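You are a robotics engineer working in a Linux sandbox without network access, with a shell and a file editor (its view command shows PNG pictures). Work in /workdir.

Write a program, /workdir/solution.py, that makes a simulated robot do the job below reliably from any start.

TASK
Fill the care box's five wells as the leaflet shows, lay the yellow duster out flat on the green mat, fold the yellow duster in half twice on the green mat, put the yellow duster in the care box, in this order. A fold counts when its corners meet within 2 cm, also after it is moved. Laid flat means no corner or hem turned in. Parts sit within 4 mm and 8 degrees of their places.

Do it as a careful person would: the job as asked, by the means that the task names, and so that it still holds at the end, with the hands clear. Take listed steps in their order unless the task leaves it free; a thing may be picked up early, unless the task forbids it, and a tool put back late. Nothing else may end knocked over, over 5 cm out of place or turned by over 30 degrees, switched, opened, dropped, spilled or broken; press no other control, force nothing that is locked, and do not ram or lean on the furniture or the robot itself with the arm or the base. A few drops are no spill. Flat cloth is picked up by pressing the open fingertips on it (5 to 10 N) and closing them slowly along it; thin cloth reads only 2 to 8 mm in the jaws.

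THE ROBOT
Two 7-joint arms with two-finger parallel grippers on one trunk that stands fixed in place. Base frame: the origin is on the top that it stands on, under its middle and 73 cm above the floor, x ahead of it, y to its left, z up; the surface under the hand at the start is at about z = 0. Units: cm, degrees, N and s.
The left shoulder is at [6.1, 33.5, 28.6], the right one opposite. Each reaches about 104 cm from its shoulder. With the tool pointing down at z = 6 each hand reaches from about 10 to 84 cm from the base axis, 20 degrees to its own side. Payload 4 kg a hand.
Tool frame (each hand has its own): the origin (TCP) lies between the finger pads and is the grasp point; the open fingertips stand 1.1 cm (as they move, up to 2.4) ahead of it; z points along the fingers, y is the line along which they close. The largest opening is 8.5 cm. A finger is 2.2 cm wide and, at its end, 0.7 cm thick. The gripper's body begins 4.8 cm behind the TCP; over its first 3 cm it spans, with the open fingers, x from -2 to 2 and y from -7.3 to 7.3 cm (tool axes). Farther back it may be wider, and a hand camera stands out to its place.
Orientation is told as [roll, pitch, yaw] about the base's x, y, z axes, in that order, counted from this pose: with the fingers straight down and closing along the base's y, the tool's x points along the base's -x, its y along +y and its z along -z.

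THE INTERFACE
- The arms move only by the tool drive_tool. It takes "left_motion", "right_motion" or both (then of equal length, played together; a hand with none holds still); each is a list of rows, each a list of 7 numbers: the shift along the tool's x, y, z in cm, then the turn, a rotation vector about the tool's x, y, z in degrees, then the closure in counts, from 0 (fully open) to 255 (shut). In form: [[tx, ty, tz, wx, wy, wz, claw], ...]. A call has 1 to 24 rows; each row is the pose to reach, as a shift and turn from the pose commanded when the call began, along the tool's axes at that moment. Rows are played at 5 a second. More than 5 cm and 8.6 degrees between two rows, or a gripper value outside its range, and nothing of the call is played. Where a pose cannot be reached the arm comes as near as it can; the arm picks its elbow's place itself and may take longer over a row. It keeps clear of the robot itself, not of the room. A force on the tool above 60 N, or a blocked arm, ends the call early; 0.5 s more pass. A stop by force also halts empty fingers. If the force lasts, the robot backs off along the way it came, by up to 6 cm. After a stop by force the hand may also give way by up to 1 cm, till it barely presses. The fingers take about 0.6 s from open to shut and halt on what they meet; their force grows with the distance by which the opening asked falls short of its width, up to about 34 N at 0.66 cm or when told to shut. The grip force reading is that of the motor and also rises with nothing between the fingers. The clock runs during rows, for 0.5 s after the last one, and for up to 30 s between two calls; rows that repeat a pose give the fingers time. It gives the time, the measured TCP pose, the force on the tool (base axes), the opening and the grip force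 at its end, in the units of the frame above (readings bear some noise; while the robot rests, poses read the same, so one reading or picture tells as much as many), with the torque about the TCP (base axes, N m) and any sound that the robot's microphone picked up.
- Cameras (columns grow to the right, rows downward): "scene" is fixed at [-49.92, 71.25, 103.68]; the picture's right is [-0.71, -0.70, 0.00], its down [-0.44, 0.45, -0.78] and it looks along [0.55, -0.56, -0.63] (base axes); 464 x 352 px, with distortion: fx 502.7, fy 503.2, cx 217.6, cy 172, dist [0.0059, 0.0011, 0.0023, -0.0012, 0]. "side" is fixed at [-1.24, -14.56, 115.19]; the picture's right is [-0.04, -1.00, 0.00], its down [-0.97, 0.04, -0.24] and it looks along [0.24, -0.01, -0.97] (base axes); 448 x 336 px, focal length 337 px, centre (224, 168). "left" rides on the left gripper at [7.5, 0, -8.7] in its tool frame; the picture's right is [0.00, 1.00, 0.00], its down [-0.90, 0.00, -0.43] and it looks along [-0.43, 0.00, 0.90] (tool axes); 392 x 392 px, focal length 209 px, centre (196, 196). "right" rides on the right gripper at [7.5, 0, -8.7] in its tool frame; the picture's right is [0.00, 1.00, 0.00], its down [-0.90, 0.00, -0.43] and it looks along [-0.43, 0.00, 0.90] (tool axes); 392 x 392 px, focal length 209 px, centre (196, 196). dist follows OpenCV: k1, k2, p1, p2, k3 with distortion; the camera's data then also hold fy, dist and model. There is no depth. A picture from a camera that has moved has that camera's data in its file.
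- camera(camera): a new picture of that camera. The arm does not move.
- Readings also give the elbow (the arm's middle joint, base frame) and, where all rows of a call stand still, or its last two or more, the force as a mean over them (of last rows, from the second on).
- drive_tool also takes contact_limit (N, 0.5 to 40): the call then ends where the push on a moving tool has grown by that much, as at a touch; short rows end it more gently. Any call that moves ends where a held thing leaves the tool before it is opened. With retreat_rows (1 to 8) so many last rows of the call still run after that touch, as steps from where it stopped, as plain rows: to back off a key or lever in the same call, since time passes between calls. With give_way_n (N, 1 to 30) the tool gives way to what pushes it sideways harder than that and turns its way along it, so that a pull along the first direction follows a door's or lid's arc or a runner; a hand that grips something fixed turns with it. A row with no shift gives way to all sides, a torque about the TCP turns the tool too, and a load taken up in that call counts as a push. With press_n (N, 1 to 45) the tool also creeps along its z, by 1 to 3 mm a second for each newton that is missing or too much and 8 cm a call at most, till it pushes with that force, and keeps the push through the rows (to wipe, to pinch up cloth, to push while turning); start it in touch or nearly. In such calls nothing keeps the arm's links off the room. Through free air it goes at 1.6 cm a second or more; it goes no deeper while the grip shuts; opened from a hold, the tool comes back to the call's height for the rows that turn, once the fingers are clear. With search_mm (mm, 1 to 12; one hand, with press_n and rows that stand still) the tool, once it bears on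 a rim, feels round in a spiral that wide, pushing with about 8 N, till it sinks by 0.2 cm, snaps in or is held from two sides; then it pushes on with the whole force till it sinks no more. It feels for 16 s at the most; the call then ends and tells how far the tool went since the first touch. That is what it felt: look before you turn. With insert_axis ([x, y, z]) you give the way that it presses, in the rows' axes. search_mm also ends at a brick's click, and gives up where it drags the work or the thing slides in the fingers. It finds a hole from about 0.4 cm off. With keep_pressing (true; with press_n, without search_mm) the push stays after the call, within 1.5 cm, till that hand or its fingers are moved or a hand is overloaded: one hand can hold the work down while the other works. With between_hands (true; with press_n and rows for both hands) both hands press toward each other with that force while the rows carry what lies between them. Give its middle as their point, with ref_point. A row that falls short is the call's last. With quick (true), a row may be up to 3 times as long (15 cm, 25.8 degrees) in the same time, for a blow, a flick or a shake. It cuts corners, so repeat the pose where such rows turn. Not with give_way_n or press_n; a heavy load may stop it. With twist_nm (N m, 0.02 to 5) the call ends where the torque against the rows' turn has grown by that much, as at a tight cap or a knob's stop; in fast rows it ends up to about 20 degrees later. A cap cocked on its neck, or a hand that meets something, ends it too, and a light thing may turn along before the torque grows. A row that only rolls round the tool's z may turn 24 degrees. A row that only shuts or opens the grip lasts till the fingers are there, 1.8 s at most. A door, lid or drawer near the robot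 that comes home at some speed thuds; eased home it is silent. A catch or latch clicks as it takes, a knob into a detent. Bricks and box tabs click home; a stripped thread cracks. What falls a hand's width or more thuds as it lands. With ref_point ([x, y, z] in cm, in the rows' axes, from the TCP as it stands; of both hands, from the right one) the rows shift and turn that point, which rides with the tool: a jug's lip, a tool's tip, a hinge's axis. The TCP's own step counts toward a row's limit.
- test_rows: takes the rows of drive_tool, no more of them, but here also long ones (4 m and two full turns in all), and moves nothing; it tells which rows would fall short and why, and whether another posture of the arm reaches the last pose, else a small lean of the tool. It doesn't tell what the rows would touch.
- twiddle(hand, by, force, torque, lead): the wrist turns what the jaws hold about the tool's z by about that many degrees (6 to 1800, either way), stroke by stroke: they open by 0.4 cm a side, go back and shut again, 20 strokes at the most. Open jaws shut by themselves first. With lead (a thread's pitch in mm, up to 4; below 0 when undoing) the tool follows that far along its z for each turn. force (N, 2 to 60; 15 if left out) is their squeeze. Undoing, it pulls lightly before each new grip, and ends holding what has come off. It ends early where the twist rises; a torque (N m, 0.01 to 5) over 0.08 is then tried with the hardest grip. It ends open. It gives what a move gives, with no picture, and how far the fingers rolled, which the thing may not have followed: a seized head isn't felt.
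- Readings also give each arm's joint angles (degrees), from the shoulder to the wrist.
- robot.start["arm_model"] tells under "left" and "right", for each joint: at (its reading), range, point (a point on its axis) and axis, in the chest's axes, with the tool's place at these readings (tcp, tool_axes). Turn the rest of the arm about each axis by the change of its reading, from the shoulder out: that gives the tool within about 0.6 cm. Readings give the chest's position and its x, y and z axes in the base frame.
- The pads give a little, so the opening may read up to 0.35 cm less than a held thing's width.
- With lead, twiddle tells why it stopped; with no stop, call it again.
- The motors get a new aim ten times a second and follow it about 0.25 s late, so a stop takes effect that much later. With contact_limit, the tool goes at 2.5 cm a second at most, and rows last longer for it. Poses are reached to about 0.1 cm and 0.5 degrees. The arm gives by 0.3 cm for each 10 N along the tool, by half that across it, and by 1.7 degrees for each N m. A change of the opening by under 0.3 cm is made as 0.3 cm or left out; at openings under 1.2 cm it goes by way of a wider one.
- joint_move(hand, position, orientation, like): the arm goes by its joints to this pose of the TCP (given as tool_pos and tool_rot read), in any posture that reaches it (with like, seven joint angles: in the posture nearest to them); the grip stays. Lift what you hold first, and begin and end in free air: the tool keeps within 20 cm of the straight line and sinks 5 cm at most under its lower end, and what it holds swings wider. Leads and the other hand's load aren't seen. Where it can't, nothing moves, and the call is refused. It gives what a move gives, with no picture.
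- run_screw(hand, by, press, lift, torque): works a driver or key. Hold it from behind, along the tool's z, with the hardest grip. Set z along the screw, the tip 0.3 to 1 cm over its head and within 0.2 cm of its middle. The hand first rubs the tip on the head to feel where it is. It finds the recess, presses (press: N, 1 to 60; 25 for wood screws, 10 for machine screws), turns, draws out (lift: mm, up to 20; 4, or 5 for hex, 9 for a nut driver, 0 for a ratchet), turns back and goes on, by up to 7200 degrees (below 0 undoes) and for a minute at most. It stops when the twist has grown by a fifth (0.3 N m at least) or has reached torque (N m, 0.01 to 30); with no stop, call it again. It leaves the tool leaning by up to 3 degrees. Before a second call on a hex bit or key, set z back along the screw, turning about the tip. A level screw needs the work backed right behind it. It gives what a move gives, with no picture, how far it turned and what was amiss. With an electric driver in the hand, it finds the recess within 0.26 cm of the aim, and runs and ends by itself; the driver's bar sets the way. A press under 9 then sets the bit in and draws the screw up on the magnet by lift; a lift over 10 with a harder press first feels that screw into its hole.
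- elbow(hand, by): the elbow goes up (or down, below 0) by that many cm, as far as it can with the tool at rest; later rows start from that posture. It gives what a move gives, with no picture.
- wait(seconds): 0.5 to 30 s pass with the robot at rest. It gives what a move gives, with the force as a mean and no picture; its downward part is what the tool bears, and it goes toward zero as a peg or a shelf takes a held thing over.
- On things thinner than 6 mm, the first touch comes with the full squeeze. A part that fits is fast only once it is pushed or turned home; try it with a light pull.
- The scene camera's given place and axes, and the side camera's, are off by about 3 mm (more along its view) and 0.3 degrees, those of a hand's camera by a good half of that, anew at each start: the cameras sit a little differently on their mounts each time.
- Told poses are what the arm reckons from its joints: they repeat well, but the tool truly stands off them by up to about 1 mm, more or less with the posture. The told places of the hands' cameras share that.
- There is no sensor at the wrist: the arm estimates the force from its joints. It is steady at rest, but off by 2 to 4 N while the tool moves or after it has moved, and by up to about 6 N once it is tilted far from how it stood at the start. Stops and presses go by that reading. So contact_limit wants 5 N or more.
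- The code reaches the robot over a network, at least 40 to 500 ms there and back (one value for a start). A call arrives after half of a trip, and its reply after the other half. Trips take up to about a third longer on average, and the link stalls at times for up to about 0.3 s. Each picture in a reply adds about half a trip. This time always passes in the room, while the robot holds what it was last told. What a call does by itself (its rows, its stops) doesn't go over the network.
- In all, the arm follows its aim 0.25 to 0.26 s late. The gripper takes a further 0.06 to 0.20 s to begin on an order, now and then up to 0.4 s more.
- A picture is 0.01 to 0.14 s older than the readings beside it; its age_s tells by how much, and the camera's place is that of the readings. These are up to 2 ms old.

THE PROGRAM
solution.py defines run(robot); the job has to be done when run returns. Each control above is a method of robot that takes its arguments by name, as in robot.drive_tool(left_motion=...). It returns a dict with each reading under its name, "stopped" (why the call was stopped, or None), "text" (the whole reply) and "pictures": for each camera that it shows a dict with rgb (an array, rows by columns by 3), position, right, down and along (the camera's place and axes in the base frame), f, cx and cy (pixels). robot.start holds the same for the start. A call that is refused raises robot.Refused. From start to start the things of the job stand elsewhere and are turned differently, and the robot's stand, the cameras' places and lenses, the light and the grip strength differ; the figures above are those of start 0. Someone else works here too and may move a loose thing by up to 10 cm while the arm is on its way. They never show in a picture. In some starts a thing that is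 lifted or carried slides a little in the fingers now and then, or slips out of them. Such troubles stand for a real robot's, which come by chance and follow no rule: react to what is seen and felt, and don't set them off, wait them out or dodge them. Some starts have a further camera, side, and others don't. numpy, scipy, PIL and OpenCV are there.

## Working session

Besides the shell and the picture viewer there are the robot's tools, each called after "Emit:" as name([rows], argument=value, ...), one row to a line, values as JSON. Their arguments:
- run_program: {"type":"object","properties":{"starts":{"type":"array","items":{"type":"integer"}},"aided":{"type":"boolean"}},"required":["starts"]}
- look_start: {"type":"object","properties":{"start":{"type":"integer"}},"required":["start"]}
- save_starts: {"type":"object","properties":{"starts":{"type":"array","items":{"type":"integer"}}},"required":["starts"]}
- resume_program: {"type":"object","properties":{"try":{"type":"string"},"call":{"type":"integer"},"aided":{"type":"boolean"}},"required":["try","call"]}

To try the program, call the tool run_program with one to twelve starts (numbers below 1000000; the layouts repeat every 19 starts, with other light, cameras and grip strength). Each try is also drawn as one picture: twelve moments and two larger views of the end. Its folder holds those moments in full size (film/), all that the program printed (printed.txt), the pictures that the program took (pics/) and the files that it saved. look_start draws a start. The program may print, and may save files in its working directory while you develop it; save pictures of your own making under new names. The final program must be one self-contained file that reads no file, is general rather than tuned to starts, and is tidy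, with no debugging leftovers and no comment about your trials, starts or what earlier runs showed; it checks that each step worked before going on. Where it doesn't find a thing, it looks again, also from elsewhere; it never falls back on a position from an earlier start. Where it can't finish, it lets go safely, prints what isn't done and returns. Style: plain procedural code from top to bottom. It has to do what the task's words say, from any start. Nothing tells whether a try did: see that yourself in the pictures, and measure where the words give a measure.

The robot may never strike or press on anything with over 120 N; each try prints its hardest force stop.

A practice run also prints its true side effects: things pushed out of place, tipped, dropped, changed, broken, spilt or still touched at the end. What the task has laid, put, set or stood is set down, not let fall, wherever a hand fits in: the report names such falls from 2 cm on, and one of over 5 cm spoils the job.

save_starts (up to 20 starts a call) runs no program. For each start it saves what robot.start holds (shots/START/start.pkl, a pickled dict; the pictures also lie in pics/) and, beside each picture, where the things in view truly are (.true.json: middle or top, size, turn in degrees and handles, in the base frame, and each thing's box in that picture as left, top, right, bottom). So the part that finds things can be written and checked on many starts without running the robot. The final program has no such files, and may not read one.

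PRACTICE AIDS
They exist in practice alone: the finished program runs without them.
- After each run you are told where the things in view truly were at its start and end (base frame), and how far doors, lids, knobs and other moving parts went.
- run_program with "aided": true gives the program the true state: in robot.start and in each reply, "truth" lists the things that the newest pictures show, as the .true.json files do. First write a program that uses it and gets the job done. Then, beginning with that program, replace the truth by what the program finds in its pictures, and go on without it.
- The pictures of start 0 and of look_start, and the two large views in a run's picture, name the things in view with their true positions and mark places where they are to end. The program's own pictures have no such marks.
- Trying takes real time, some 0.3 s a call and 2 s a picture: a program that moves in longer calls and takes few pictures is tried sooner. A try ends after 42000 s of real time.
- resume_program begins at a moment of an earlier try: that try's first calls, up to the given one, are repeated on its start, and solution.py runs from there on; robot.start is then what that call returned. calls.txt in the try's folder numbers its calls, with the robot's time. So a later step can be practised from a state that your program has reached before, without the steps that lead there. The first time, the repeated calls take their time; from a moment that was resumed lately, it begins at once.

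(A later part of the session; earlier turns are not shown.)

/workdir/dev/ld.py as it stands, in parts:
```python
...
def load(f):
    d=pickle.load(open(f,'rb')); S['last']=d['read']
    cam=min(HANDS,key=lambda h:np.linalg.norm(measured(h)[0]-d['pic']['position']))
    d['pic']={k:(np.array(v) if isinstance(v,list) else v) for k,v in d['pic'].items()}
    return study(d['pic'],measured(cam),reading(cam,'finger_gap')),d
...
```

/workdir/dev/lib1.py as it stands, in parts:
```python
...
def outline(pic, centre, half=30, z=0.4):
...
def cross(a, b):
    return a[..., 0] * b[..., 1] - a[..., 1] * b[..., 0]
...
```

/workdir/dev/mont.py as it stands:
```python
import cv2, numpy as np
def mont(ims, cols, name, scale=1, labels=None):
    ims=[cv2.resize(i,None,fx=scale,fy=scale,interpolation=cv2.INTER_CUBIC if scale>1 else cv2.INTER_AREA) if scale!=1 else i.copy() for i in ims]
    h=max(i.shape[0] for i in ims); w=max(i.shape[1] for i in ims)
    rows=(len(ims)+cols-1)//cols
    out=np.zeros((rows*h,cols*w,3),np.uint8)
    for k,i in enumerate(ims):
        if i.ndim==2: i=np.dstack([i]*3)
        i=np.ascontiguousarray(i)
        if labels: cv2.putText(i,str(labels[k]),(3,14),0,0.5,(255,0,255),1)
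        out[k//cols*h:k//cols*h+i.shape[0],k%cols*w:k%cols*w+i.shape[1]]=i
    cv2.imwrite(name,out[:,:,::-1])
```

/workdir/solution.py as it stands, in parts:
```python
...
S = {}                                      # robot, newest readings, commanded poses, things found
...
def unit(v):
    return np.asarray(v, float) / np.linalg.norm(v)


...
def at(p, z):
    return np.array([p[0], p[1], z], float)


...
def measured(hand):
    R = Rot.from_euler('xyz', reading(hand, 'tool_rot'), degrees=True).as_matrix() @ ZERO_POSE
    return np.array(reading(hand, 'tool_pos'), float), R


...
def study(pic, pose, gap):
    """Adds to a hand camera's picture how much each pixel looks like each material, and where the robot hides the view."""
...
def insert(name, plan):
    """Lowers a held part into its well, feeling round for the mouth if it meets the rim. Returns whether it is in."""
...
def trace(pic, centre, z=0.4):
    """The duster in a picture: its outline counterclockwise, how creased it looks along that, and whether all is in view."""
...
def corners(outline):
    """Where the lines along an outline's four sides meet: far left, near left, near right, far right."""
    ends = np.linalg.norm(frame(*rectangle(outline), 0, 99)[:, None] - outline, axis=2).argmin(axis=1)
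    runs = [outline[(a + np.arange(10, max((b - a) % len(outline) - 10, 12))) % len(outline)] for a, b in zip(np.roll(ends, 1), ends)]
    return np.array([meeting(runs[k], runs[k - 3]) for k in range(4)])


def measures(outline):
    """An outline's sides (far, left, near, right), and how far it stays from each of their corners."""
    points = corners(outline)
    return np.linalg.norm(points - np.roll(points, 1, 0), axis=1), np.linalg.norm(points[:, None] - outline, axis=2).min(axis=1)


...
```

```bash
cd /workdir; cat > dev/t65.py <<'E'
import sys,pickle,numpy as np,cv2
sys.path.insert(0,'.'); sys.path.insert(0,'dev')
import solution as s
from mont import mont
X=pickle.load(open('v/X.pkl','rb'))
im=np.full((800,1000,3),255,np.uint8)
for c in np.arange(0,3.1,0.5): cv2.line(im,(int(c*300)+30,0),(int(c*300)+30,800),(220,220,220)); cv2.putText(im,'%.1f'%c,(int(c*300)+30,790),0,0.5,(0,0,0))
for b in np.arange(1,7,0.5): cv2.line(im,(0,int(900-b*130)),(1000,int(900-b*130)),(220,220,220)); cv2.putText(im,'%.1f'%b,(0,int(900-b*130)),0,0.5,(0,0,0))
for x in X:
    col=(0,0,255) if x['inside']>0.35 else (0,200,255) if x['inside']>0.05 else (0,150,0)
    cv2.circle(im,(int(x['cut']*300)+30,int(900-x['b8']*130)),3 if x['z']<1.3 else 5,col,-1 if x['z']<1.3 else 1)
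cv2.imwrite('v/a.png',im)
for x in X:
    if (x['inside']>0.35 and x['b8']<3.3) or (x['inside']<=0.35 and x['b8']>3.2): print(x['f'][5:],x['k'],'z %.1f inside %.2f back %.2f short %.1f cut %.2f b8 %.2f'%(x['z'],x['inside'],x['back'],x['short'],x['cut'],x['b8']))
E
python3 dev/t65.py
```

```text
044_start38/p09_smooth.pkl 0 z 2.4 inside -0.38 back -0.38 short 1.3 cut 0.98 b8 3.40
044_start38/p12_smooth.pkl 1 z 2.4 inside -0.12 back -0.12 short 1.7 cut 0.96 b8 3.53
044_start39/p08_smooth.pkl 3 z 2.0 inside -0.62 back -0.56 short 1.5 cut 0.53 b8 3.32
044_start42/p09_smooth.pkl 2 z 3.0 inside -0.21 back -0.17 short 1.4 cut 0.06 b8 3.50
044_start42/p15_smooth.pkl 0 z 0.3 inside 0.03 back 0.20 short 1.2 cut 0.95 b8 3.63
044_start42/p16_smooth.pkl 0 z 0.3 inside 0.01 back 0.16 short 1.6 cut 1.39 b8 3.56
044_start42/p16_smooth.pkl 2 z 2.5 inside -0.06 back -0.06 short 1.6 cut 0.72 b8 3.75
044_start43/p10_smooth.pkl 3 z 0.2 inside 1.08 back 1.12 short 1.1 cut 0.12 b8 2.79
044_start43/p11_smooth.pkl 3 z 0.2 inside 0.75 back 0.93 short 1.0 cut 0.23 b8 2.30
044_start43/p15_smooth.pkl 2 z 0.3 inside -0.60 back -0.60 short 0.4 cut 0.24 b8 3.30
044_start48/p10_smooth.pkl 2 z 0.2 inside -0.23 back -0.12 short 0.4 cut 0.73 b8 3.21
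044_start51/p10_smooth.pkl 1 z 1.0 inside 0.40 back 0.44 short 0.6 cut 0.51 b8 1.96
044_start51/p11_smooth.pkl 1 z 1.0 inside 0.44 back 0.49 short 0.5 cut 0.41 b8 2.18
045_start61/p25_smooth.pkl 2 z 0.3 inside 0.77 back 0.90 short 2.2 cut 1.27 b8 2.61
045_start61/p26_smooth.pkl 2 z 0.3 inside 0.60 back 0.79 short 2.2 cut 1.36 b8 3.14
045_start68/p46_smooth.pkl 0 z 1.5 inside 0.26 back 0.33 short 1.5 cut 0.74 b8 3.31
045_start68/p47_smooth.pkl 0 z 1.6 inside 0.21 back 0.22 short 1.5 cut 0.71 b8 3.35
046_start69/p23_smooth.pkl 0 z 0.1 inside 0.43 back 0.81 short 1.1 cut 0.23 b8 2.40
046_start69/p24_smooth.pkl 0 z 0.1 inside 0.48 back 0.81 short 1.1 cut 0.26 b8 2.48
046_start69/p25_smooth.pkl 0 z 0.1 inside 0.44 back 0.66 short 0.4 cut 0.09 b8 1.48
046_start69/p26_smooth.pkl 0 z 0.1 inside 0.64 back 0.86 short 1.5 cut 0.53 b8 2.04
046_start69/p27_smooth.pkl 0 z 0.1 inside 0.64 back 0.94 short 0.3 cut 0.20 b8 1.40
046_start69/p28_smooth.pkl 0 z 0.1 inside 0.55 back 0.84 short 1.4 cut 0.52 b8 2.20
046_start69/p30_smooth.pkl 0 z 0.1 inside 0.81 back 1.11 short 1.8 cut 0.60 b8 2.53
046_start70/p37_smooth.pkl 3 z 0.9 inside 0.22 back 1.20 short 4.7 cut 3.57 b8 7.92
046_start75/p22_smooth.pkl 2 z 0.3 inside 0.36 back 0.53 short 1.7 cut 1.04 b8 2.20
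046_start75/p23_smooth.pkl 2 z 0.3 inside -0.28 back -0.24 short 1.2 cut 1.27 b8 3.38
047_start83/p08_smooth.pkl 0 z 1.4 inside 0.06 back 0.09 short 1.7 cut 1.18 b8 3.97
047_start83/p09_smooth.pkl 0 z 1.4 inside 0.09 back 0.18 short 1.6 cut 1.19 b8 4.01
047_start83/p10_smooth.pkl 0 z 1.6 inside -0.28 back -0.19 short 1.2 cut 0.87 b8 3.30
047_start83/p13_smooth.pkl 0 z 1.4 inside -0.18 back -0.09 short 1.3 cut 0.88 b8 3.53
047_start83/p22_smooth.pkl 1 z 1.5 inside 0.21 back 0.37 short 1.9 cut 1.27 b8 4.14
047_start83/p23_smooth.pkl 1 z 1.4 inside 0.29 back 0.47 short 1.9 cut 1.30 b8 4.07
047_start83/p24_smooth.pkl 1 z 1.4 inside 0.17 back 0.33 short 1.9 cut 1.28 b8 3.90
047_start83/p25_smooth.pkl 1 z 2.1 inside -0.41 back -0.41 short 1.0 cut 0.94 b8 3.79
047_start85/p16_smooth.pkl 1 z 1.7 inside 0.16 back 0.30 short 1.9 cut 0.93 b8 3.31
047_start85/p17_smooth.pkl 1 z 1.5 inside 0.01 back 0.03 short 1.5 cut 1.11 b8 3.50
047_start89/p28_smooth.pkl 1 z 0.1 inside -1.04 back -0.56 short 0.8 cut 1.09 b8 3.30
051_start100/p14_smooth.pkl 3 z 0.3 inside -0.03 back 0.17 short 2.2 cut 2.16 b8 4.89
051_start100/p15_smooth.pkl 3 z 0.3 inside -0.10 back -0.09 short 1.9 cut 2.07 b8 5.87
051_start100/p16_smooth.pkl 3 z 0.3 inside -0.10 back 0.05 short 2.0 cut 2.01 b8 5.58
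051_start100/p17_smooth.pkl 3 z 0.3 inside -0.12 back -0.09 short 1.8 cut 1.88 b8 5.63
051_start100/p18_smooth.pkl 3 z 0.3 inside -0.11 back 0.04 short 2.1 cut 2.23 b8 5.89
051_start100/p20_smooth.pkl 0 z 1.3 inside -0.03 back 0.04 short 1.5 cut 1.08 b8 3.43
051_start100/p21_smooth.pkl 0 z 1.2 inside 0.15 back 0.20 short 1.7 cut 1.20 b8 3.61
051_start97/p27_smooth.pkl 0 z 2.4 inside -0.85 back -0.76 short 1.4 cut 1.45 b8 4.19
051_start97/p28_smooth.pkl 0 z 1.3 inside 0.02 back 0.06 short 2.1 cut 1.75 b8 4.78
051_start97/p29_smooth.pkl 0 z 1.7 inside -0.20 back -0.16 short 1.4 cut 1.08 b8 3.82
051_start97/p30_smooth.pkl 0 z 1.4 inside 0.08 back 0.21 short 1.7 cut 1.31 b8 4.24
051_start97/p31_smooth.pkl 0 z 1.9 inside -0.51 back -0.51 short 1.0 cut 0.92 b8 3.36
051_start97/p33_smooth.pkl 3 z 1.2 inside -0.91 back -0.75 short 1.1 cut 1.32 b8 4.20
051_start97/p34_smooth.pkl 3 z 0.7 inside -0.95 back -0.86 short 1.0 cut 1.54 b8 4.68
051_start99/p25_smooth.pkl 2 z 2.4 inside -0.69 back -0.66 short 1.4 cut 1.12 b8 3.36
051_start99/p26_smooth.pkl 2 z 2.4 inside -0.66 back -0.65 short 1.3 cut 1.14 b8 3.28
051_start99/p28_smooth.pkl 2 z 1.7 inside 0.23 back 0.37 short 2.3 cut 1.61 b8 4.40
051_start99/p29_smooth.pkl 2 z 2.0 inside 0.06 back 0.27 short 2.4 cut 1.51 b8 4.22
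056_start112/p09_smooth.pkl 3 z 1.4 inside 0.32 back 0.43 short 2.0 cut 1.27 b8 3.84
056_start112/p10_smooth.pkl 3 z 1.5 inside 0.12 back 0.12 short 1.7 cut 1.03 b8 3.64
056_start112/p11_smooth.pkl 3 z 1.3 inside 0.26 back 0.32 short 1.9 cut 1.21 b8 3.66
056_start112/p12_smooth.pkl 3 z 1.3 inside 0.28 back 0.31 short 1.8 cut 1.10 b8 3.58
066_start117/p12_smooth.pkl 3 z 2.1 inside -0.05 back -0.05 short 1.6 cut 0.91 b8 4.05
066_start122/p19_smooth.pkl 2 z 0.3 inside -0.38 back -0.38 short 0.8 cut 1.20 b8 4.09
```

View /workdir/v/a.png

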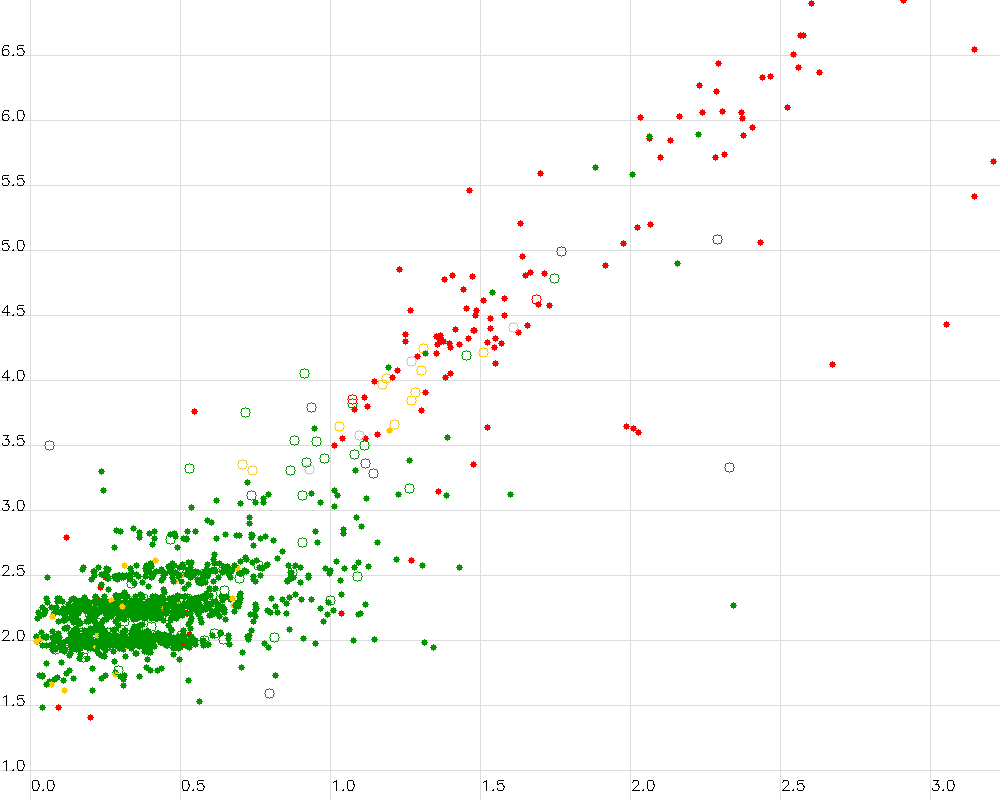

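```bash
cd /workdir; cat > dev/t66.py <<'E'
import sys,glob,pickle,numpy as np,cv2
sys.path.insert(0,'.'); sys.path.insert(0,'dev')
import solution as s
np.set_printoptions(precision=1,suppress=True,linewidth=220,sign=' ',floatmode='fixed')
def bulk(outline,P,k,depth):
    out=s.unit(s.unit(P[k]-P[k-1])+s.unit(P[k]-P[k-3])); h=outline@out; top=outline[h>h.max()-depth]
    return np.ptp(np.cross(out,top)[:,2])
rows=[]
for r in pickle.load(open('v/flat.pkl','rb')):
    if 'fold1' not in r['f']: continue
    C=r['C']; e=sorted(np.linalg.norm(C[i]-C[j]) for i in range(4) for j in range(i))[1]
    o=r['outline']; P=s.corners(o); sides,cuts=s.measures(o)
    rows.append((e,'%s %4.1f %s cut %s b %s'%(r['f'][5:17],e,sides,cuts,np.array([bulk(o,P,k,0.8)/2-0.7 for k in range(4)]))))
for e,l in sorted(rows):
    if e>1.25 or '066' in l[:3] or '056' in l[:3]: print(l)
print(len(rows))
for tag in ('fold2','stow'):
  rows=[]
  for f in sorted(f for p in '044 045 047 051 056 061 066'.split() for f in glob.glob('runs/%s*/p*_%s.pkl'%(p,tag))):
    d=pickle.load(open(f,'rb')); s.S['last']=d['read']; C=np.array([t for t in d['truth'] if t['name']=='yellow duster'][0]['own_corners'])
    e=max(np.linalg.norm(a-b) for a in C for b in C)
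    if e>4.5: continue
    hand=min(s.HANDS,key=lambda h:np.linalg.norm(s.measured(h)[0]-d['pic']['position']))
    sh=s.trace(s.study(d['pic'],s.measured(hand),8.5),s.at(C.mean(axis=0)+[7,-7,0],0),0.7 if tag=='fold2' else 1.35); o=sh['outline']; P=s.corners(o); sides,cuts=s.measures(o)
    rows.append((e,'%s %s %4.1f %s cut %s b %s'%(tag,f[5:17],e,sides,cuts,np.array([bulk(o,P,k,0.8)/2-0.7 for k in range(4)]))))
  for e,l in sorted(rows): print(l)
E
python3 dev/t66.py
```

```text
056_start115  0.4 [ 31.6  15.6  31.8  15.6] cut [ 0.1  0.2  0.5  0.2] b [ 0.1  0.2  0.5  0.2]
056_start113  0.5 [ 31.8  15.6  31.7  15.6] cut [ 0.1  0.4  0.4  0.1] b [ 0.3  0.4  0.4  0.3]
056_start108  0.6 [ 31.8  15.4  31.4  15.8] cut [ 0.2  0.0  0.6  0.1] b [ 0.3  0.3  0.3  0.2]
056_start109  0.6 [ 31.7  15.6  31.7  15.7] cut [ 0.1  0.2  0.4  0.0] b [ 0.1  0.3  0.4  0.2]
066_start108  0.7 [ 31.6  15.4  31.5  15.8] cut [ 0.1  0.3  0.8  0.0] b [ 0.2  0.5  0.7  0.3]
066_start115  0.8 [ 31.7  15.6  31.5  15.7] cut [ 0.1  0.1  0.1  0.1] b [ 0.2  0.3  0.3  0.1]
066_start114  0.8 [ 31.5  15.9  31.9  16.0] cut [ 0.1  0.3  0.7  0.1] b [ 0.2  0.4  0.5  0.3]
056_start110  0.8 [ 31.3  15.8  31.7  15.8] cut [ 0.2  0.5  0.5  0.0] b [ 0.3  0.4  0.2  0.2]
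056_start107  0.9 [ 32.0  15.5  32.1  16.1] cut [ 0.1  0.2  0.8  0.1] b [ 0.1  0.4  0.7  0.2]
066_start107  0.9 [ 32.5  15.8  31.8  15.9] cut [ 0.2  0.1  0.2  0.1] b [ 0.1  0.4  0.4  0.1]
066_start121  1.0 [ 32.0  15.9  31.8  15.5] cut [ 0.1  0.5  0.6  0.2] b [ 0.1  0.4  0.6  0.1]
066_start119  1.2 [ 32.1  15.9  32.6  16.2] cut [ 0.3  0.8  0.9  0.1] b [ 0.3  0.9  1.0  0.2]
066_start106  1.3 [ 31.7  16.3  31.8  15.0] cut [ 0.4  0.3  0.4  0.6] b [ 0.3  0.4  0.3  0.3]
045_start58/  1.3 [ 31.7  15.6  31.7  15.8] cut [ 0.1  0.3  0.3  0.1] b [ 0.3  0.4  0.4  0.2]
066_start122  1.3 [ 31.7  15.4  31.9  16.0] cut [ 0.1  0.2  1.2  0.2] b [ 0.1  0.1  1.0  0.2]
047_start92/  1.4 [ 31.9  15.6  32.2  15.8] cut [ 0.2  0.6  0.5  0.1] b [ 0.3  0.7  0.6  0.1]
047_start85/  1.4 [ 31.4  15.4  31.4  15.5] cut [ 0.1  0.1  0.1  0.1] b [ 0.2  0.3  0.4  0.2]
051_start104  1.4 [ 32.4  15.8  32.0  15.8] cut [ 0.1  0.3  0.3  0.1] b [ 0.1  0.3  0.3  0.2]
047_start89/  1.4 [ 31.7  15.6  31.9  15.6] cut [ 0.1  0.5  0.3  0.1] b [ 0.3  0.5  0.3  0.2]
066_start120  1.6 [ 32.0  16.0  31.8  15.8] cut [ 0.1  0.3  1.0  0.2] b [ 0.3  0.4  0.7  0.1]
051_start97/  1.7 [ 32.2  15.9  31.7  15.6] cut [ 0.2  0.2  0.3  0.2] b [ 0.2  0.3  0.4  0.3]
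051_start95/  1.7 [ 32.2  16.1  32.4  15.4] cut [ 0.1  1.1  0.4  0.1] b [ 0.1  0.9  0.5  0.1]
051_start100  1.7 [ 32.2  15.5  32.1  16.0] cut [ 0.1  0.4  0.2  0.1] b [ 0.2  0.6  0.5  0.3]
047_start85/  1.9 [ 31.7  15.4  31.3  15.5] cut [ 0.2  0.6  0.4  0.1] b [ 0.3  0.7  0.6  0.3]
051_start101  1.9 [ 31.4  15.8  31.4  15.0] cut [ 0.3  0.2  0.3  0.5] b [ 0.3  0.4  0.4  0.7]
051_start103  2.0 [ 31.9  15.4  33.0  15.7] cut [ 0.4  1.7  0.6  0.2] b [ 0.3  1.4  0.6  0.2]
045_start63/  2.0 [ 31.8  15.6  31.9  15.5] cut [ 0.1  0.6  0.3  0.2] b [ 0.2  0.6  0.4  0.2]
047_start83/  2.1 [ 31.5  15.7  32.0  15.9] cut [ 0.2  0.7  0.5  0.1] b [ 0.2  0.6  0.5  0.3]
066_start117  2.1 [ 31.7  15.7  32.3  15.7] cut [ 0.1  0.7  1.3  0.1] b [ 0.4  0.6  1.0  0.2]
046_start73/  2.1 [ 31.7  15.7  32.0  15.4] cut [ 0.1  0.5  0.4  0.1] b [ 0.3  0.4  0.6  0.3]
047_start83/  2.1 [ 31.6  15.7  31.8  15.5] cut [ 0.2  0.6  0.5  0.1] b [ 0.3  0.6  0.5  0.3]
066_start112  2.4 [ 32.1  15.8  31.7  15.7] cut [ 0.1  0.6  1.1  0.1] b [ 0.2  0.5  1.0  0.1]
056_start116  2.7 [ 31.7  15.9  32.0  15.6] cut [ 0.1  0.6  0.3  0.2] b [ 0.1  0.5  0.5  0.2]
044_start38/  2.7 [ 31.6  15.7  31.6  15.4] cut [ 0.2  1.1  0.2  0.2] b [ 0.1  1.0  0.3  0.1]
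051_start97/  2.8 [ 31.6  16.1  32.3  15.0] cut [ 0.3  0.7  0.7  1.0] b [ 0.3  0.3  0.6  1.1]
045_start68/  3.3 [ 32.1  15.1  31.7  15.8] cut [ 0.2  0.4  0.7  0.2] b [ 0.4  0.6  0.4  0.1]
045_start68/  3.9 [ 32.7  15.5  31.1  15.7] cut [ 1.5  0.4  0.3  0.2] b [ 1.2  0.4  0.3  0.1]
047_start81/  3.9 [ 31.3  15.2  33.8  16.6] cut [ 0.2  0.5  3.1  0.4] b [ 0.4  0.3  1.2  0.3]
045_start64/  4.5 [ 31.2  16.8  32.6  15.4] cut [ 0.4  1.8  0.5  0.5] b [ 0.1  0.6  0.3  0.2]
044_start47/  4.5 [ 32.9  16.3  32.8  15.6] cut [ 0.7  0.8  1.8  1.1] b [ 0.3  0.6  2.3  0.1]
045_start64/  5.9 [ 30.8  15.6  32.4  15.6] cut [ 1.0  1.2  0.8  0.4] b [ 0.7  0.3  0.4  0.3]
051_start101  6.6 [ 31.8  15.7  31.5  15.8] cut [ 0.2  0.2  0.8  0.1] b [ 0.3  0.3  0.4  0.2]
044_start47/ 31.1 [ 31.5  30.8  31.4  31.3] cut [ 0.3  0.6  0.2  0.2] b [ 0.3  0.5  0.3  0.5]
044_start47/ 31.1 [ 32.3  30.9  29.9  31.3] cut [ 1.0  1.7  0.2  0.2] b [ 0.4  0.4  0.3  0.6]
044_start47/ 31.1 [ 31.4  30.7  31.4  31.1] cut [ 0.4  0.5  0.2  0.3] b [ 0.4  0.5  0.2  0.4]
044_start47/ 31.1 [ 31.5  24.2  32.8  34.3] cut [ 0.3  0.1  3.1  0.2] b [ 0.3 -0.1  0.3  0.3]
044_start47/ 31.1 [ 31.6  27.0  31.8  33.2] cut [ 0.2  1.6  2.0  0.3] b [ 0.3 -0.3  0.3  0.4]
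044_start47/ 31.1 [ 31.6  30.8  31.3  31.1] cut [ 0.4  0.2  0.2  0.3] b [ 0.4  0.3  0.3  0.4]
044_start47/ 31.1 [ 31.7  27.1  31.3  33.1] cut [ 0.2  0.1  1.9  0.4] b [ 0.3 -0.3  0.4  0.4]
044_start47/ 31.1 [ 31.7  30.8  30.9  31.1] cut [ 0.2  0.1  0.3  0.4] b [ 0.3  0.3  0.3  0.3]
044_start47/ 31.1 [ 31.4  31.0  31.2  31.2] cut [ 0.3  0.2  0.2  0.3] b [ 0.4  0.5  0.3  0.5]
044_start47/ 31.1 [ 31.5  26.8  31.7  33.4] cut [ 0.2  0.1  2.1  0.3] b [ 0.3 -0.3  0.2  0.5]
044_start47/ 31.2 [ 31.7  30.9  30.7  30.8] cut [ 0.3  0.2  0.4  0.4] b [ 0.4  0.4  0.4  0.4]
044_start47/ 31.2 [ 31.8  27.2  31.1  32.8] cut [ 0.3  0.0  1.7  0.3] b [ 0.4 -0.1  0.3  0.3]
044_start47/ 31.2 [ 31.5  25.1  32.5  34.3] cut [ 0.3  0.3  3.1  0.2] b [ 0.3 -0.1  0.4  0.4]
044_start47/ 31.2 [ 31.5  31.0  31.3  31.2] cut [ 0.4  0.2  0.2  0.2] b [ 0.3  0.3  0.2  0.4]
044_start47/ 31.2 [ 31.5  31.2  31.3  31.2] cut [ 0.2  0.1  0.4  0.4] b [ 0.3  0.4  0.3  0.3]
044_start47/ 31.2 [ 32.6  31.2  29.2  31.3] cut [ 1.0  2.6  0.4  0.4] b [ 0.4  0.2  0.3  0.4]
044_start47/ 31.2 [ 31.7  30.6  31.3  31.5] cut [ 0.4  0.2  0.2  0.2] b [ 0.3  0.4  0.3  0.4]
044_start47/ 31.2 [ 33.4  31.0  28.0  31.5] cut [ 1.8  2.6  0.3  0.3] b [ 0.4  4.1  0.4  0.3]
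044_start47/ 31.2 [ 31.6  24.3  32.9  34.7] cut [ 0.3  0.1  3.1  0.3] b [ 0.3 -0.2  0.2  0.4]
044_start47/ 31.2 [ 31.6  30.9  31.4  31.4] cut [ 0.4  0.1  0.2  0.2] b [ 0.3  0.4  0.3  0.4]
044_start47/ 31.2 [ 31.7  30.8  31.1  31.3] cut [ 0.4  0.1  0.3  0.3] b [ 0.3  0.3  0.3  0.5]
044_start47/ 31.2 [ 33.0  30.9  28.5  31.3] cut [ 1.4  1.9  0.2  0.3] b [ 0.3  0.1  0.4  0.4]
044_start47/ 31.2 [ 31.6  26.0  32.2  34.0] cut [ 0.3  1.2  2.8  0.3] b [ 0.4 -0.2  0.2  0.5]
044_start47/ 31.2 [ 31.6  31.1  31.3  31.2] cut [ 0.3  0.1  0.3  0.3] b [ 0.3  0.5  0.2  0.3]
044_start47/ 31.2 [ 31.6  24.2  33.1  35.3] cut [ 0.3  0.0  3.8  0.3] b [ 0.4 -0.0  0.4  0.4]
044_start47/ 31.2 [ 31.6  31.1  31.4  31.5] cut [ 0.3  0.2  0.3  0.3] b [ 0.3  0.3  0.4  0.3]
044_start47/ 31.3 [ 31.6  27.9  31.5  32.8] cut [ 0.2  0.1  1.5  0.3] b [ 0.3 -0.0  0.3  0.3]
044_start47/ 31.3 [ 31.6  31.0  31.3  31.3] cut [ 0.3  0.1  0.3  0.3] b [ 0.3  0.3  0.3  0.4]
044_start47/ 31.3 [ 31.6  30.9  31.3  31.3] cut [ 0.3  0.1  0.2  0.2] b [ 0.3  0.4  0.3  0.4]
044_start47/ 31.3 [ 32.6  31.0  29.4  31.2] cut [ 1.2  2.2  0.2  0.2] b [ 0.3  0.3  0.2  0.4]
044_start47/ 31.3 [ 31.5  26.4  32.2  33.7] cut [ 0.2  0.1  2.3  0.3] b [ 0.3 -0.1  0.1  0.5]
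044_start47/ 31.3 [ 31.5  31.1  31.4  31.3] cut [ 0.2  0.4  0.2  0.3] b [ 0.3  0.6  0.3  0.4]
044_start47/ 31.3 [ 31.3  25.7  32.5  34.0] cut [ 0.2  0.0  2.8  0.2] b [ 0.3 -0.2  0.3  0.3]
044_start47/ 31.3 [ 31.3  31.2  31.6  31.3] cut [ 0.4  0.4  0.2  0.2] b [ 0.4  0.4  0.3  0.4]
044_start47/ 31.3 [ 31.7  30.7  31.4  31.5] cut [ 0.4  0.1  0.3  0.3] b [ 0.4  0.4  0.2  0.4]
044_start47/ 31.3 [ 31.8  26.3  32.3  34.0] cut [ 0.3  0.7  2.5  0.3] b [ 0.3 -0.2  0.3  0.4]
044_start47/ 31.3 [ 31.6  31.1  31.3  31.2] cut [ 0.3  0.1  0.3  0.4] b [ 0.3  0.3  0.4  0.3]
044_start47/ 31.3 [ 31.7  22.8  33.7  35.7] cut [ 0.3  0.1  4.3  0.3] b [ 0.3 -0.1  0.3  0.4]
044_start47/ 31.3 [ 31.1  31.0  31.7  31.2] cut [ 0.3  0.4  0.3  0.2] b [ 0.3  0.3  0.4  0.4]
044_start47/ 31.3 [ 31.2  25.9  32.6  33.9] cut [ 0.1  0.2  2.8  0.2] b [ 0.3 -0.2  0.3  0.3]
044_start47/ 31.3 [ 31.6  31.1  31.3  31.2] cut [ 0.3  0.1  0.4  0.4] b [ 0.4  0.5  0.3  0.4]
044_start47/ 31.3 [ 31.8  25.1  32.4  34.3] cut [ 0.2  0.1  3.0  0.4] b [ 0.3 -0.2  0.2  0.3]
044_start47/ 31.3 [ 31.7  31.1  31.1  31.4] cut [ 0.2  0.1  0.2  0.3] b [ 0.3  0.3  0.3  0.4]
044_start47/ 31.3 [ 31.8  27.3  31.5  33.4] cut [ 0.2  0.0  2.0  0.3] b [ 0.3 -0.2  0.2  0.4]
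044_start47/ 31.4 [ 31.6  31.2  31.4  31.5] cut [ 0.2  0.1  0.4  0.3] b [ 0.3  0.4  0.4  0.4]
044_start47/ 31.4 [ 31.7  24.9  32.8  34.9] cut [ 0.2  0.1  3.3  0.3] b [ 0.3 -0.2  0.3  0.4]
044_start47/ 31.4 [ 31.5  31.2  31.5  31.4] cut [ 0.2  0.4  0.2  0.3] b [ 0.3  0.5  0.2  0.3]
044_start47/ 31.4 [ 31.7  24.4  33.1  34.8] cut [ 0.2  0.1  3.3  0.4] b [ 0.3 -0.2  0.3  0.4]
044_start47/ 31.4 [ 31.7  31.2  31.3  31.3] cut [ 0.3  0.3  0.2  0.3] b [ 0.4  0.5  0.2  0.4]
044_start47/ 31.4 [ 33.0  31.5  28.6  31.4] cut [ 1.5  2.1  0.3  0.2] b [ 0.3  0.2  0.2  0.4]
044_start47/ 31.5 [ 31.6  24.7  32.8  34.7] cut [ 0.3  0.1  3.4  0.2] b [ 0.3 -0.1  0.2  0.4]
044_start47/ 31.5 [ 31.6  31.2  31.4  31.1] cut [ 0.2  0.1  0.2  0.3] b [ 0.3  0.4  0.3  0.3]
044_start47/ 31.5 [ 31.6  24.8  32.8  34.3] cut [ 0.2  0.1  3.1  0.3] b [ 0.4 -0.2  0.3  0.4]
044_start47/ 31.5 [ 31.6  31.2  31.5  31.0] cut [ 0.2  0.1  0.4  0.3] b [ 0.3  0.3  0.3  0.3]
044_start47/ 31.5 [ 31.5  27.9  31.8  33.0] cut [ 0.2  0.1  1.6  0.2] b [ 0.3 -0.2  0.3  0.3]
044_start47/ 31.5 [ 31.5  30.9  31.5  31.5] cut [ 0.3  0.2  0.3  0.2] b [ 0.3  0.3  0.4  0.3]
154
fold2 056_start110  1.0 [ 16.0  15.9  16.5  15.4] cut [ 0.7  0.3  0.4  0.1] b [ 0.4  0.3  0.4  0.3]
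fold2 051_start103  1.3 [ 16.1  15.4  16.5  16.0] cut [ 0.2  0.4  0.5  0.3] b [ 0.2  0.4  0.3  0.4]
fold2 056_start113  1.3 [ 16.6  16.8  16.0  15.7] cut [ 1.1  0.5  0.2  0.1] b [ 0.3  0.6  0.3  0.3]
fold2 066_start115  1.5 [ 16.0  16.2  16.4  15.6] cut [ 0.8  0.2  0.4  0.0] b [ 0.7  0.2  0.4  0.3]
fold2 044_start39/  1.5 [ 16.5  16.7  16.9  16.1] cut [ 0.9  1.0  0.5  0.2] b [ 0.8  0.9  0.3  0.4]
fold2 047_start90/  1.6 [ 15.9  15.8  16.7  15.6] cut [ 0.7  0.5  0.5  0.3] b [ 0.7  0.3  0.4  0.4]
fold2 047_start90/  1.6 [ 16.9  15.9  17.0  15.5] cut [ 1.2  0.4  0.3  0.3] b [ 1.0  0.4  0.4  0.4]
fold2 061_start116  1.6 [ 15.8  16.9  17.2  15.2] cut [ 0.6  1.4  0.7  0.0] b [ 0.3  1.2  0.6  0.3]
fold2 056_start109  1.6 [ 16.2  16.2  16.3  15.5] cut [ 0.2  0.6  0.2  0.1] b [ 0.2  0.5  0.4  0.3]
fold2 051_start93/  1.7 [ 16.1  16.2  16.9  15.8] cut [ 0.3  0.8  0.5  0.3] b [ 0.3  0.7  0.4  0.4]
fold2 045_start65/  1.7 [ 16.4  16.4  16.7  15.8] cut [ 0.6  0.5  0.4  0.1] b [ 0.4  0.6  0.4  0.2]
fold2 045_start66/  1.7 [ 16.0  15.6  15.9  15.6] cut [ 0.4  0.3  0.2  0.1] b [ 0.4  0.5  0.3  0.2]
fold2 066_start107  1.8 [ 16.1  16.4  16.3  15.0] cut [ 0.7  0.7  0.4  0.1] b [ 0.4  0.7  0.4  0.3]
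fold2 045_start64/  1.8 [ 16.7  16.4  16.8  15.8] cut [ 0.4  0.7  0.3  0.3] b [ 0.3  0.7  0.3  0.3]
fold2 045_start58/  1.9 [ 16.1  16.0  16.6  15.8] cut [ 0.4  0.2  0.4  0.0] b [ 0.4  0.4  0.4  0.2]
fold2 044_start48/  2.0 [ 16.2  16.2  16.5  15.8] cut [ 0.2  0.4  0.2  0.2] b [ 0.3  0.3  0.4  0.4]
fold2 051_start104  2.0 [ 16.0  15.9  16.7  16.0] cut [ 0.7  1.0  0.7  0.4] b [ 0.7  0.7  0.6  0.3]
fold2 044_start41/  2.1 [ 16.0  16.2  16.7  15.8] cut [ 0.8  0.3  0.7  0.1] b [ 0.6  0.5  0.4  0.2]
fold2 051_start98/  2.1 [ 16.3  16.3  16.9  15.5] cut [ 0.5  0.6  0.4  0.2] b [ 0.3  0.6  0.4  0.3]
fold2 045_start68/  2.1 [ 15.7  15.6  16.5  15.4] cut [ 0.4  0.5  0.4  0.1] b [ 0.3  0.6  0.4  0.3]
fold2 044_start44/  2.1 [ 16.4  15.8  16.0  16.1] cut [ 0.2  0.7  0.1  0.4] b [ 0.2  0.6  0.3  0.1]
fold2 045_start67/  2.1 [ 15.8  15.8  16.5  15.6] cut [ 0.3  0.4  0.5  0.1] b [ 0.4  0.5  0.4  0.3]
fold2 045_start59/  2.3 [ 16.2  16.4  16.4  15.6] cut [ 1.2  0.2  0.7  0.1] b [ 0.8  0.3  0.5  0.1]
fold2 056_start108  2.3 [ 16.1  16.8  16.3  15.1] cut [ 1.9  0.2  0.4  0.2] b [ 1.4  0.4  0.5  0.3]
fold2 051_start104  2.3 [ 15.7  15.8  17.9  15.8] cut [ 0.1  1.2  0.4  0.4] b [ 0.3  1.1  0.1  0.4]
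fold2 045_start60/  2.7 [ 15.9  15.1  16.2  15.7] cut [ 0.5  0.6  0.3  0.1] b [ 0.5  0.7  0.4  0.3]
fold2 051_start101  2.8 [ 16.2  15.3  16.3  15.6] cut [ 0.3  1.1  0.5  0.6] b [ 0.3  1.2  0.4  0.3]
fold2 045_start63/  2.8 [ 16.3  15.8  16.5  15.8] cut [ 0.2  1.0  0.2  0.2] b [ 0.2  0.7  0.3  0.3]
fold2 045_start59/  3.0 [ 16.2  16.2  16.4  15.3] cut [ 1.3  0.3  0.2  0.1] b [ 1.1  0.6  0.3  0.4]
fold2 044_start45/  3.4 [ 16.4  16.2  17.3  15.9] cut [ 1.0  1.1  0.2  0.5] b [ 0.8  0.8  0.3  0.3]
fold2 056_start116  3.7 [ 16.1  16.6  16.4  15.5] cut [ 0.9  0.2  0.3  0.1] b [ 0.7  0.3  0.4  0.2]
fold2 051_start96/  3.8 [ 15.7  16.7  17.4  15.2] cut [ 0.5  1.5  0.6  0.1] b [ 0.3  1.3  0.6  0.3]
fold2 051_start97/  3.8 [ 16.3  15.3  16.3  16.3] cut [ 0.2  0.8  0.8  0.4] b [ 0.3  0.9  0.6  0.3]
fold2 066_start121  3.8 [ 16.1  14.6  15.8  15.7] cut [ 0.7  0.1  0.9  0.2] b [ 0.4  0.3  0.6  0.1]
fold2 066_start108  3.9 [ 16.7  15.0  18.0  15.8] cut [ 0.7  1.2  0.3  0.2] b [ 0.4  1.0  0.4  0.3]
fold2 051_start102  4.0 [ 16.4  16.5  18.4  16.2] cut [ 0.7  1.2  0.5  0.0] b [ 0.6  0.4  0.4  0.2]
fold2 051_start97/  4.0 [ 15.9  18.1  17.9  15.2] cut [ 0.5  2.4  0.4  0.8] b [ 0.3  1.7  0.4  0.7]
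fold2 051_start99/  4.1 [ 15.7  14.5  17.3  15.8] cut [ 0.1  0.3  0.8  0.3] b [ 0.3  1.0  0.6  0.4]
fold2 051_start95/  4.2 [ 13.5  15.8  19.0  16.1] cut [ 0.5  1.5  0.9  0.6] b [ 0.5  0.4  0.4  0.5]
fold2 045_start61/  4.3 [ 16.1  16.0  16.0  15.6] cut [ 0.2  0.2  0.2  0.1] b [ 0.3  0.4  0.3  0.1]
stow 045_start57/  0.7 [ 16.2  16.6  16.5  15.7] cut [ 0.4  0.7  0.3  0.1] b [ 0.4  0.5  0.3  0.3]
stow 044_start39/  0.8 [ 16.3  16.8  16.6  15.9] cut [ 0.8  0.7  0.4  0.1] b [ 0.7  0.6  0.4  0.4]
stow 056_start110  0.9 [ 16.1  16.4  16.3  15.6] cut [ 0.6  0.4  0.5  0.0] b [ 0.5  0.4  0.7  0.3]
stow 045_start66/  0.9 [ 15.9  16.3  16.3  15.5] cut [ 0.5  0.5  0.3  0.0] b [ 0.6  0.5  0.3  0.3]
stow 045_start68/  1.0 [ 15.8  16.1  16.3  15.4] cut [ 0.5  0.7  0.3  0.1] b [ 0.6  0.6  0.6  0.2]
stow 045_start64/  1.0 [ 16.3  16.5  16.9  15.9] cut [ 0.3  0.5  0.4  0.1] b [ 0.3  0.3  0.5  0.2]
stow 051_start98/  1.0 [ 16.2  16.2  16.6  15.7] cut [ 0.2  0.4  0.5  0.1] b [ 0.3  0.5  0.7  0.3]
stow 056_start109  1.1 [ 16.1  15.9  16.1  15.8] cut [ 0.2  0.5  0.1  0.2] b [ 0.3  0.4  0.3  0.3]
stow 045_start61/  1.2 [ 15.8  16.2  16.3  15.6] cut [ 0.2  0.5  0.4  0.1] b [ 0.3  0.4  0.4  0.2]
stow 056_start113  1.2 [ 16.7  17.3  16.2  15.4] cut [ 1.3  0.7  0.6  0.4] b [ 1.1  0.7  0.4  0.4]
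stow 044_start41/  1.3 [ 16.2  16.4  16.4  15.8] cut [ 0.4  0.6  0.5  0.2] b [ 0.3  0.6  0.7  0.3]
stow 044_start44/  1.3 [ 16.1  15.9  16.3  15.9] cut [ 0.2  0.5  0.3  0.2] b [ 0.3  0.6  0.4  0.2]
stow 066_start115  1.3 [ 16.2  16.2  16.4  15.9] cut [ 0.5  0.4  0.3  0.2] b [ 0.6  0.3  0.5  0.4]
stow 044_start48/  1.3 [ 16.2  16.1  16.3  15.7] cut [ 0.4  0.1  0.3  0.1] b [ 0.4  0.1  0.4  0.4]
stow 051_start103  1.4 [ 13.6  17.9  14.2  12.6] cut [ 0.3  3.5  0.6  0.9] b [ 0.3  0.5  0.2  0.0]
stow 051_start93/  1.4 [ 16.2  16.1  16.7  15.8] cut [ 0.1  0.5  0.5  0.3] b [ 0.3  0.6  0.7  0.4]
stow 045_start58/  1.4 [ 16.4  16.0  16.3  16.1] cut [ 0.3  0.4  0.2  0.3] b [ 0.2  0.4  0.6  0.4]
stow 045_start67/  1.4 [ 16.1  15.9  16.3  15.6] cut [ 0.2  0.4  0.2  0.3] b [ 0.3  0.3  0.3  0.4]
stow 045_start65/  1.5 [ 15.2  16.2  17.3  15.6] cut [ 0.2  0.4  0.8  0.2] b [ 0.3  0.4  0.6  0.3]
stow 051_start104  1.6 [ 15.3  16.3  16.8  15.4] cut [ 0.4  0.8  0.5  0.1] b [ 0.4  0.7  0.4  0.3]
stow 051_start97/  2.1 [ 16.4  16.4  16.3  15.5] cut [ 0.5  0.3  0.6  0.5] b [ 0.6  0.3  0.4  0.4]
stow 056_start116  2.3 [ 16.2  16.8  16.7  15.7] cut [ 0.4  0.2  0.3  0.2] b [ 0.5  0.1  0.4  0.2]
stow 051_start104  2.3 [  0.2  16.4   7.5  15.9] cut [ 0.4  0.1  0.7  0.2] b [-0.2 -0.0  0.4  0.8]
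stow 051_start104  2.3 [ 15.4  15.4  17.3  15.6] cut [ 0.0  1.3  0.2  0.5] b [ 0.2  1.0  0.4  0.4]
stow 045_start63/  2.3 [ 16.2  16.2  16.2  15.7] cut [ 0.3  0.4  0.1  0.3] b [ 0.3  0.4  0.3  0.3]
stow 056_start108  2.3 [ 15.8  17.1  16.3  15.2] cut [ 1.6  0.4  0.4  0.1] b [ 1.3  0.3  0.5  0.1]
stow 051_start101  3.2 [ 16.0  16.7  16.8  15.2] cut [ 0.9  1.6  0.1  0.4] b [ 0.8  0.4  0.3  0.3]
stow 051_start102  3.7 [ 17.1  16.7  18.6  16.1] cut [ 0.5  1.0  0.7  0.2] b [ 0.3  0.4  0.4  0.1]
stow 051_start96/  3.8 [  0.8  16.4   9.7  14.5] cut [ 0.2  0.2  0.6  0.1] b [ 0.5 -0.1  0.6  0.3]
stow 051_start96/  3.8 [ 14.5  16.7  17.8  14.3] cut [ 0.5  1.9  0.7  0.4] b [ 0.3  1.3  0.4  0.3]
stow 051_start97/  4.0 [   5.7   18.7  267.2  276.6] cut [   0.2    0.0  244.4    5.7] b [-0.1 -0.0  2.6  2.8]
stow 051_start97/  4.0 [ 18.0  17.1  15.5  13.2] cut [ 0.2  2.8  0.1  3.4] b [ 0.8  0.9 -0.1  0.6]
stow 051_start99/  4.3 [ 15.9  15.9  14.9  14.5] cut [ 0.4  2.1  0.4  2.6] b [ 0.6  0.8  0.6  0.2]
```

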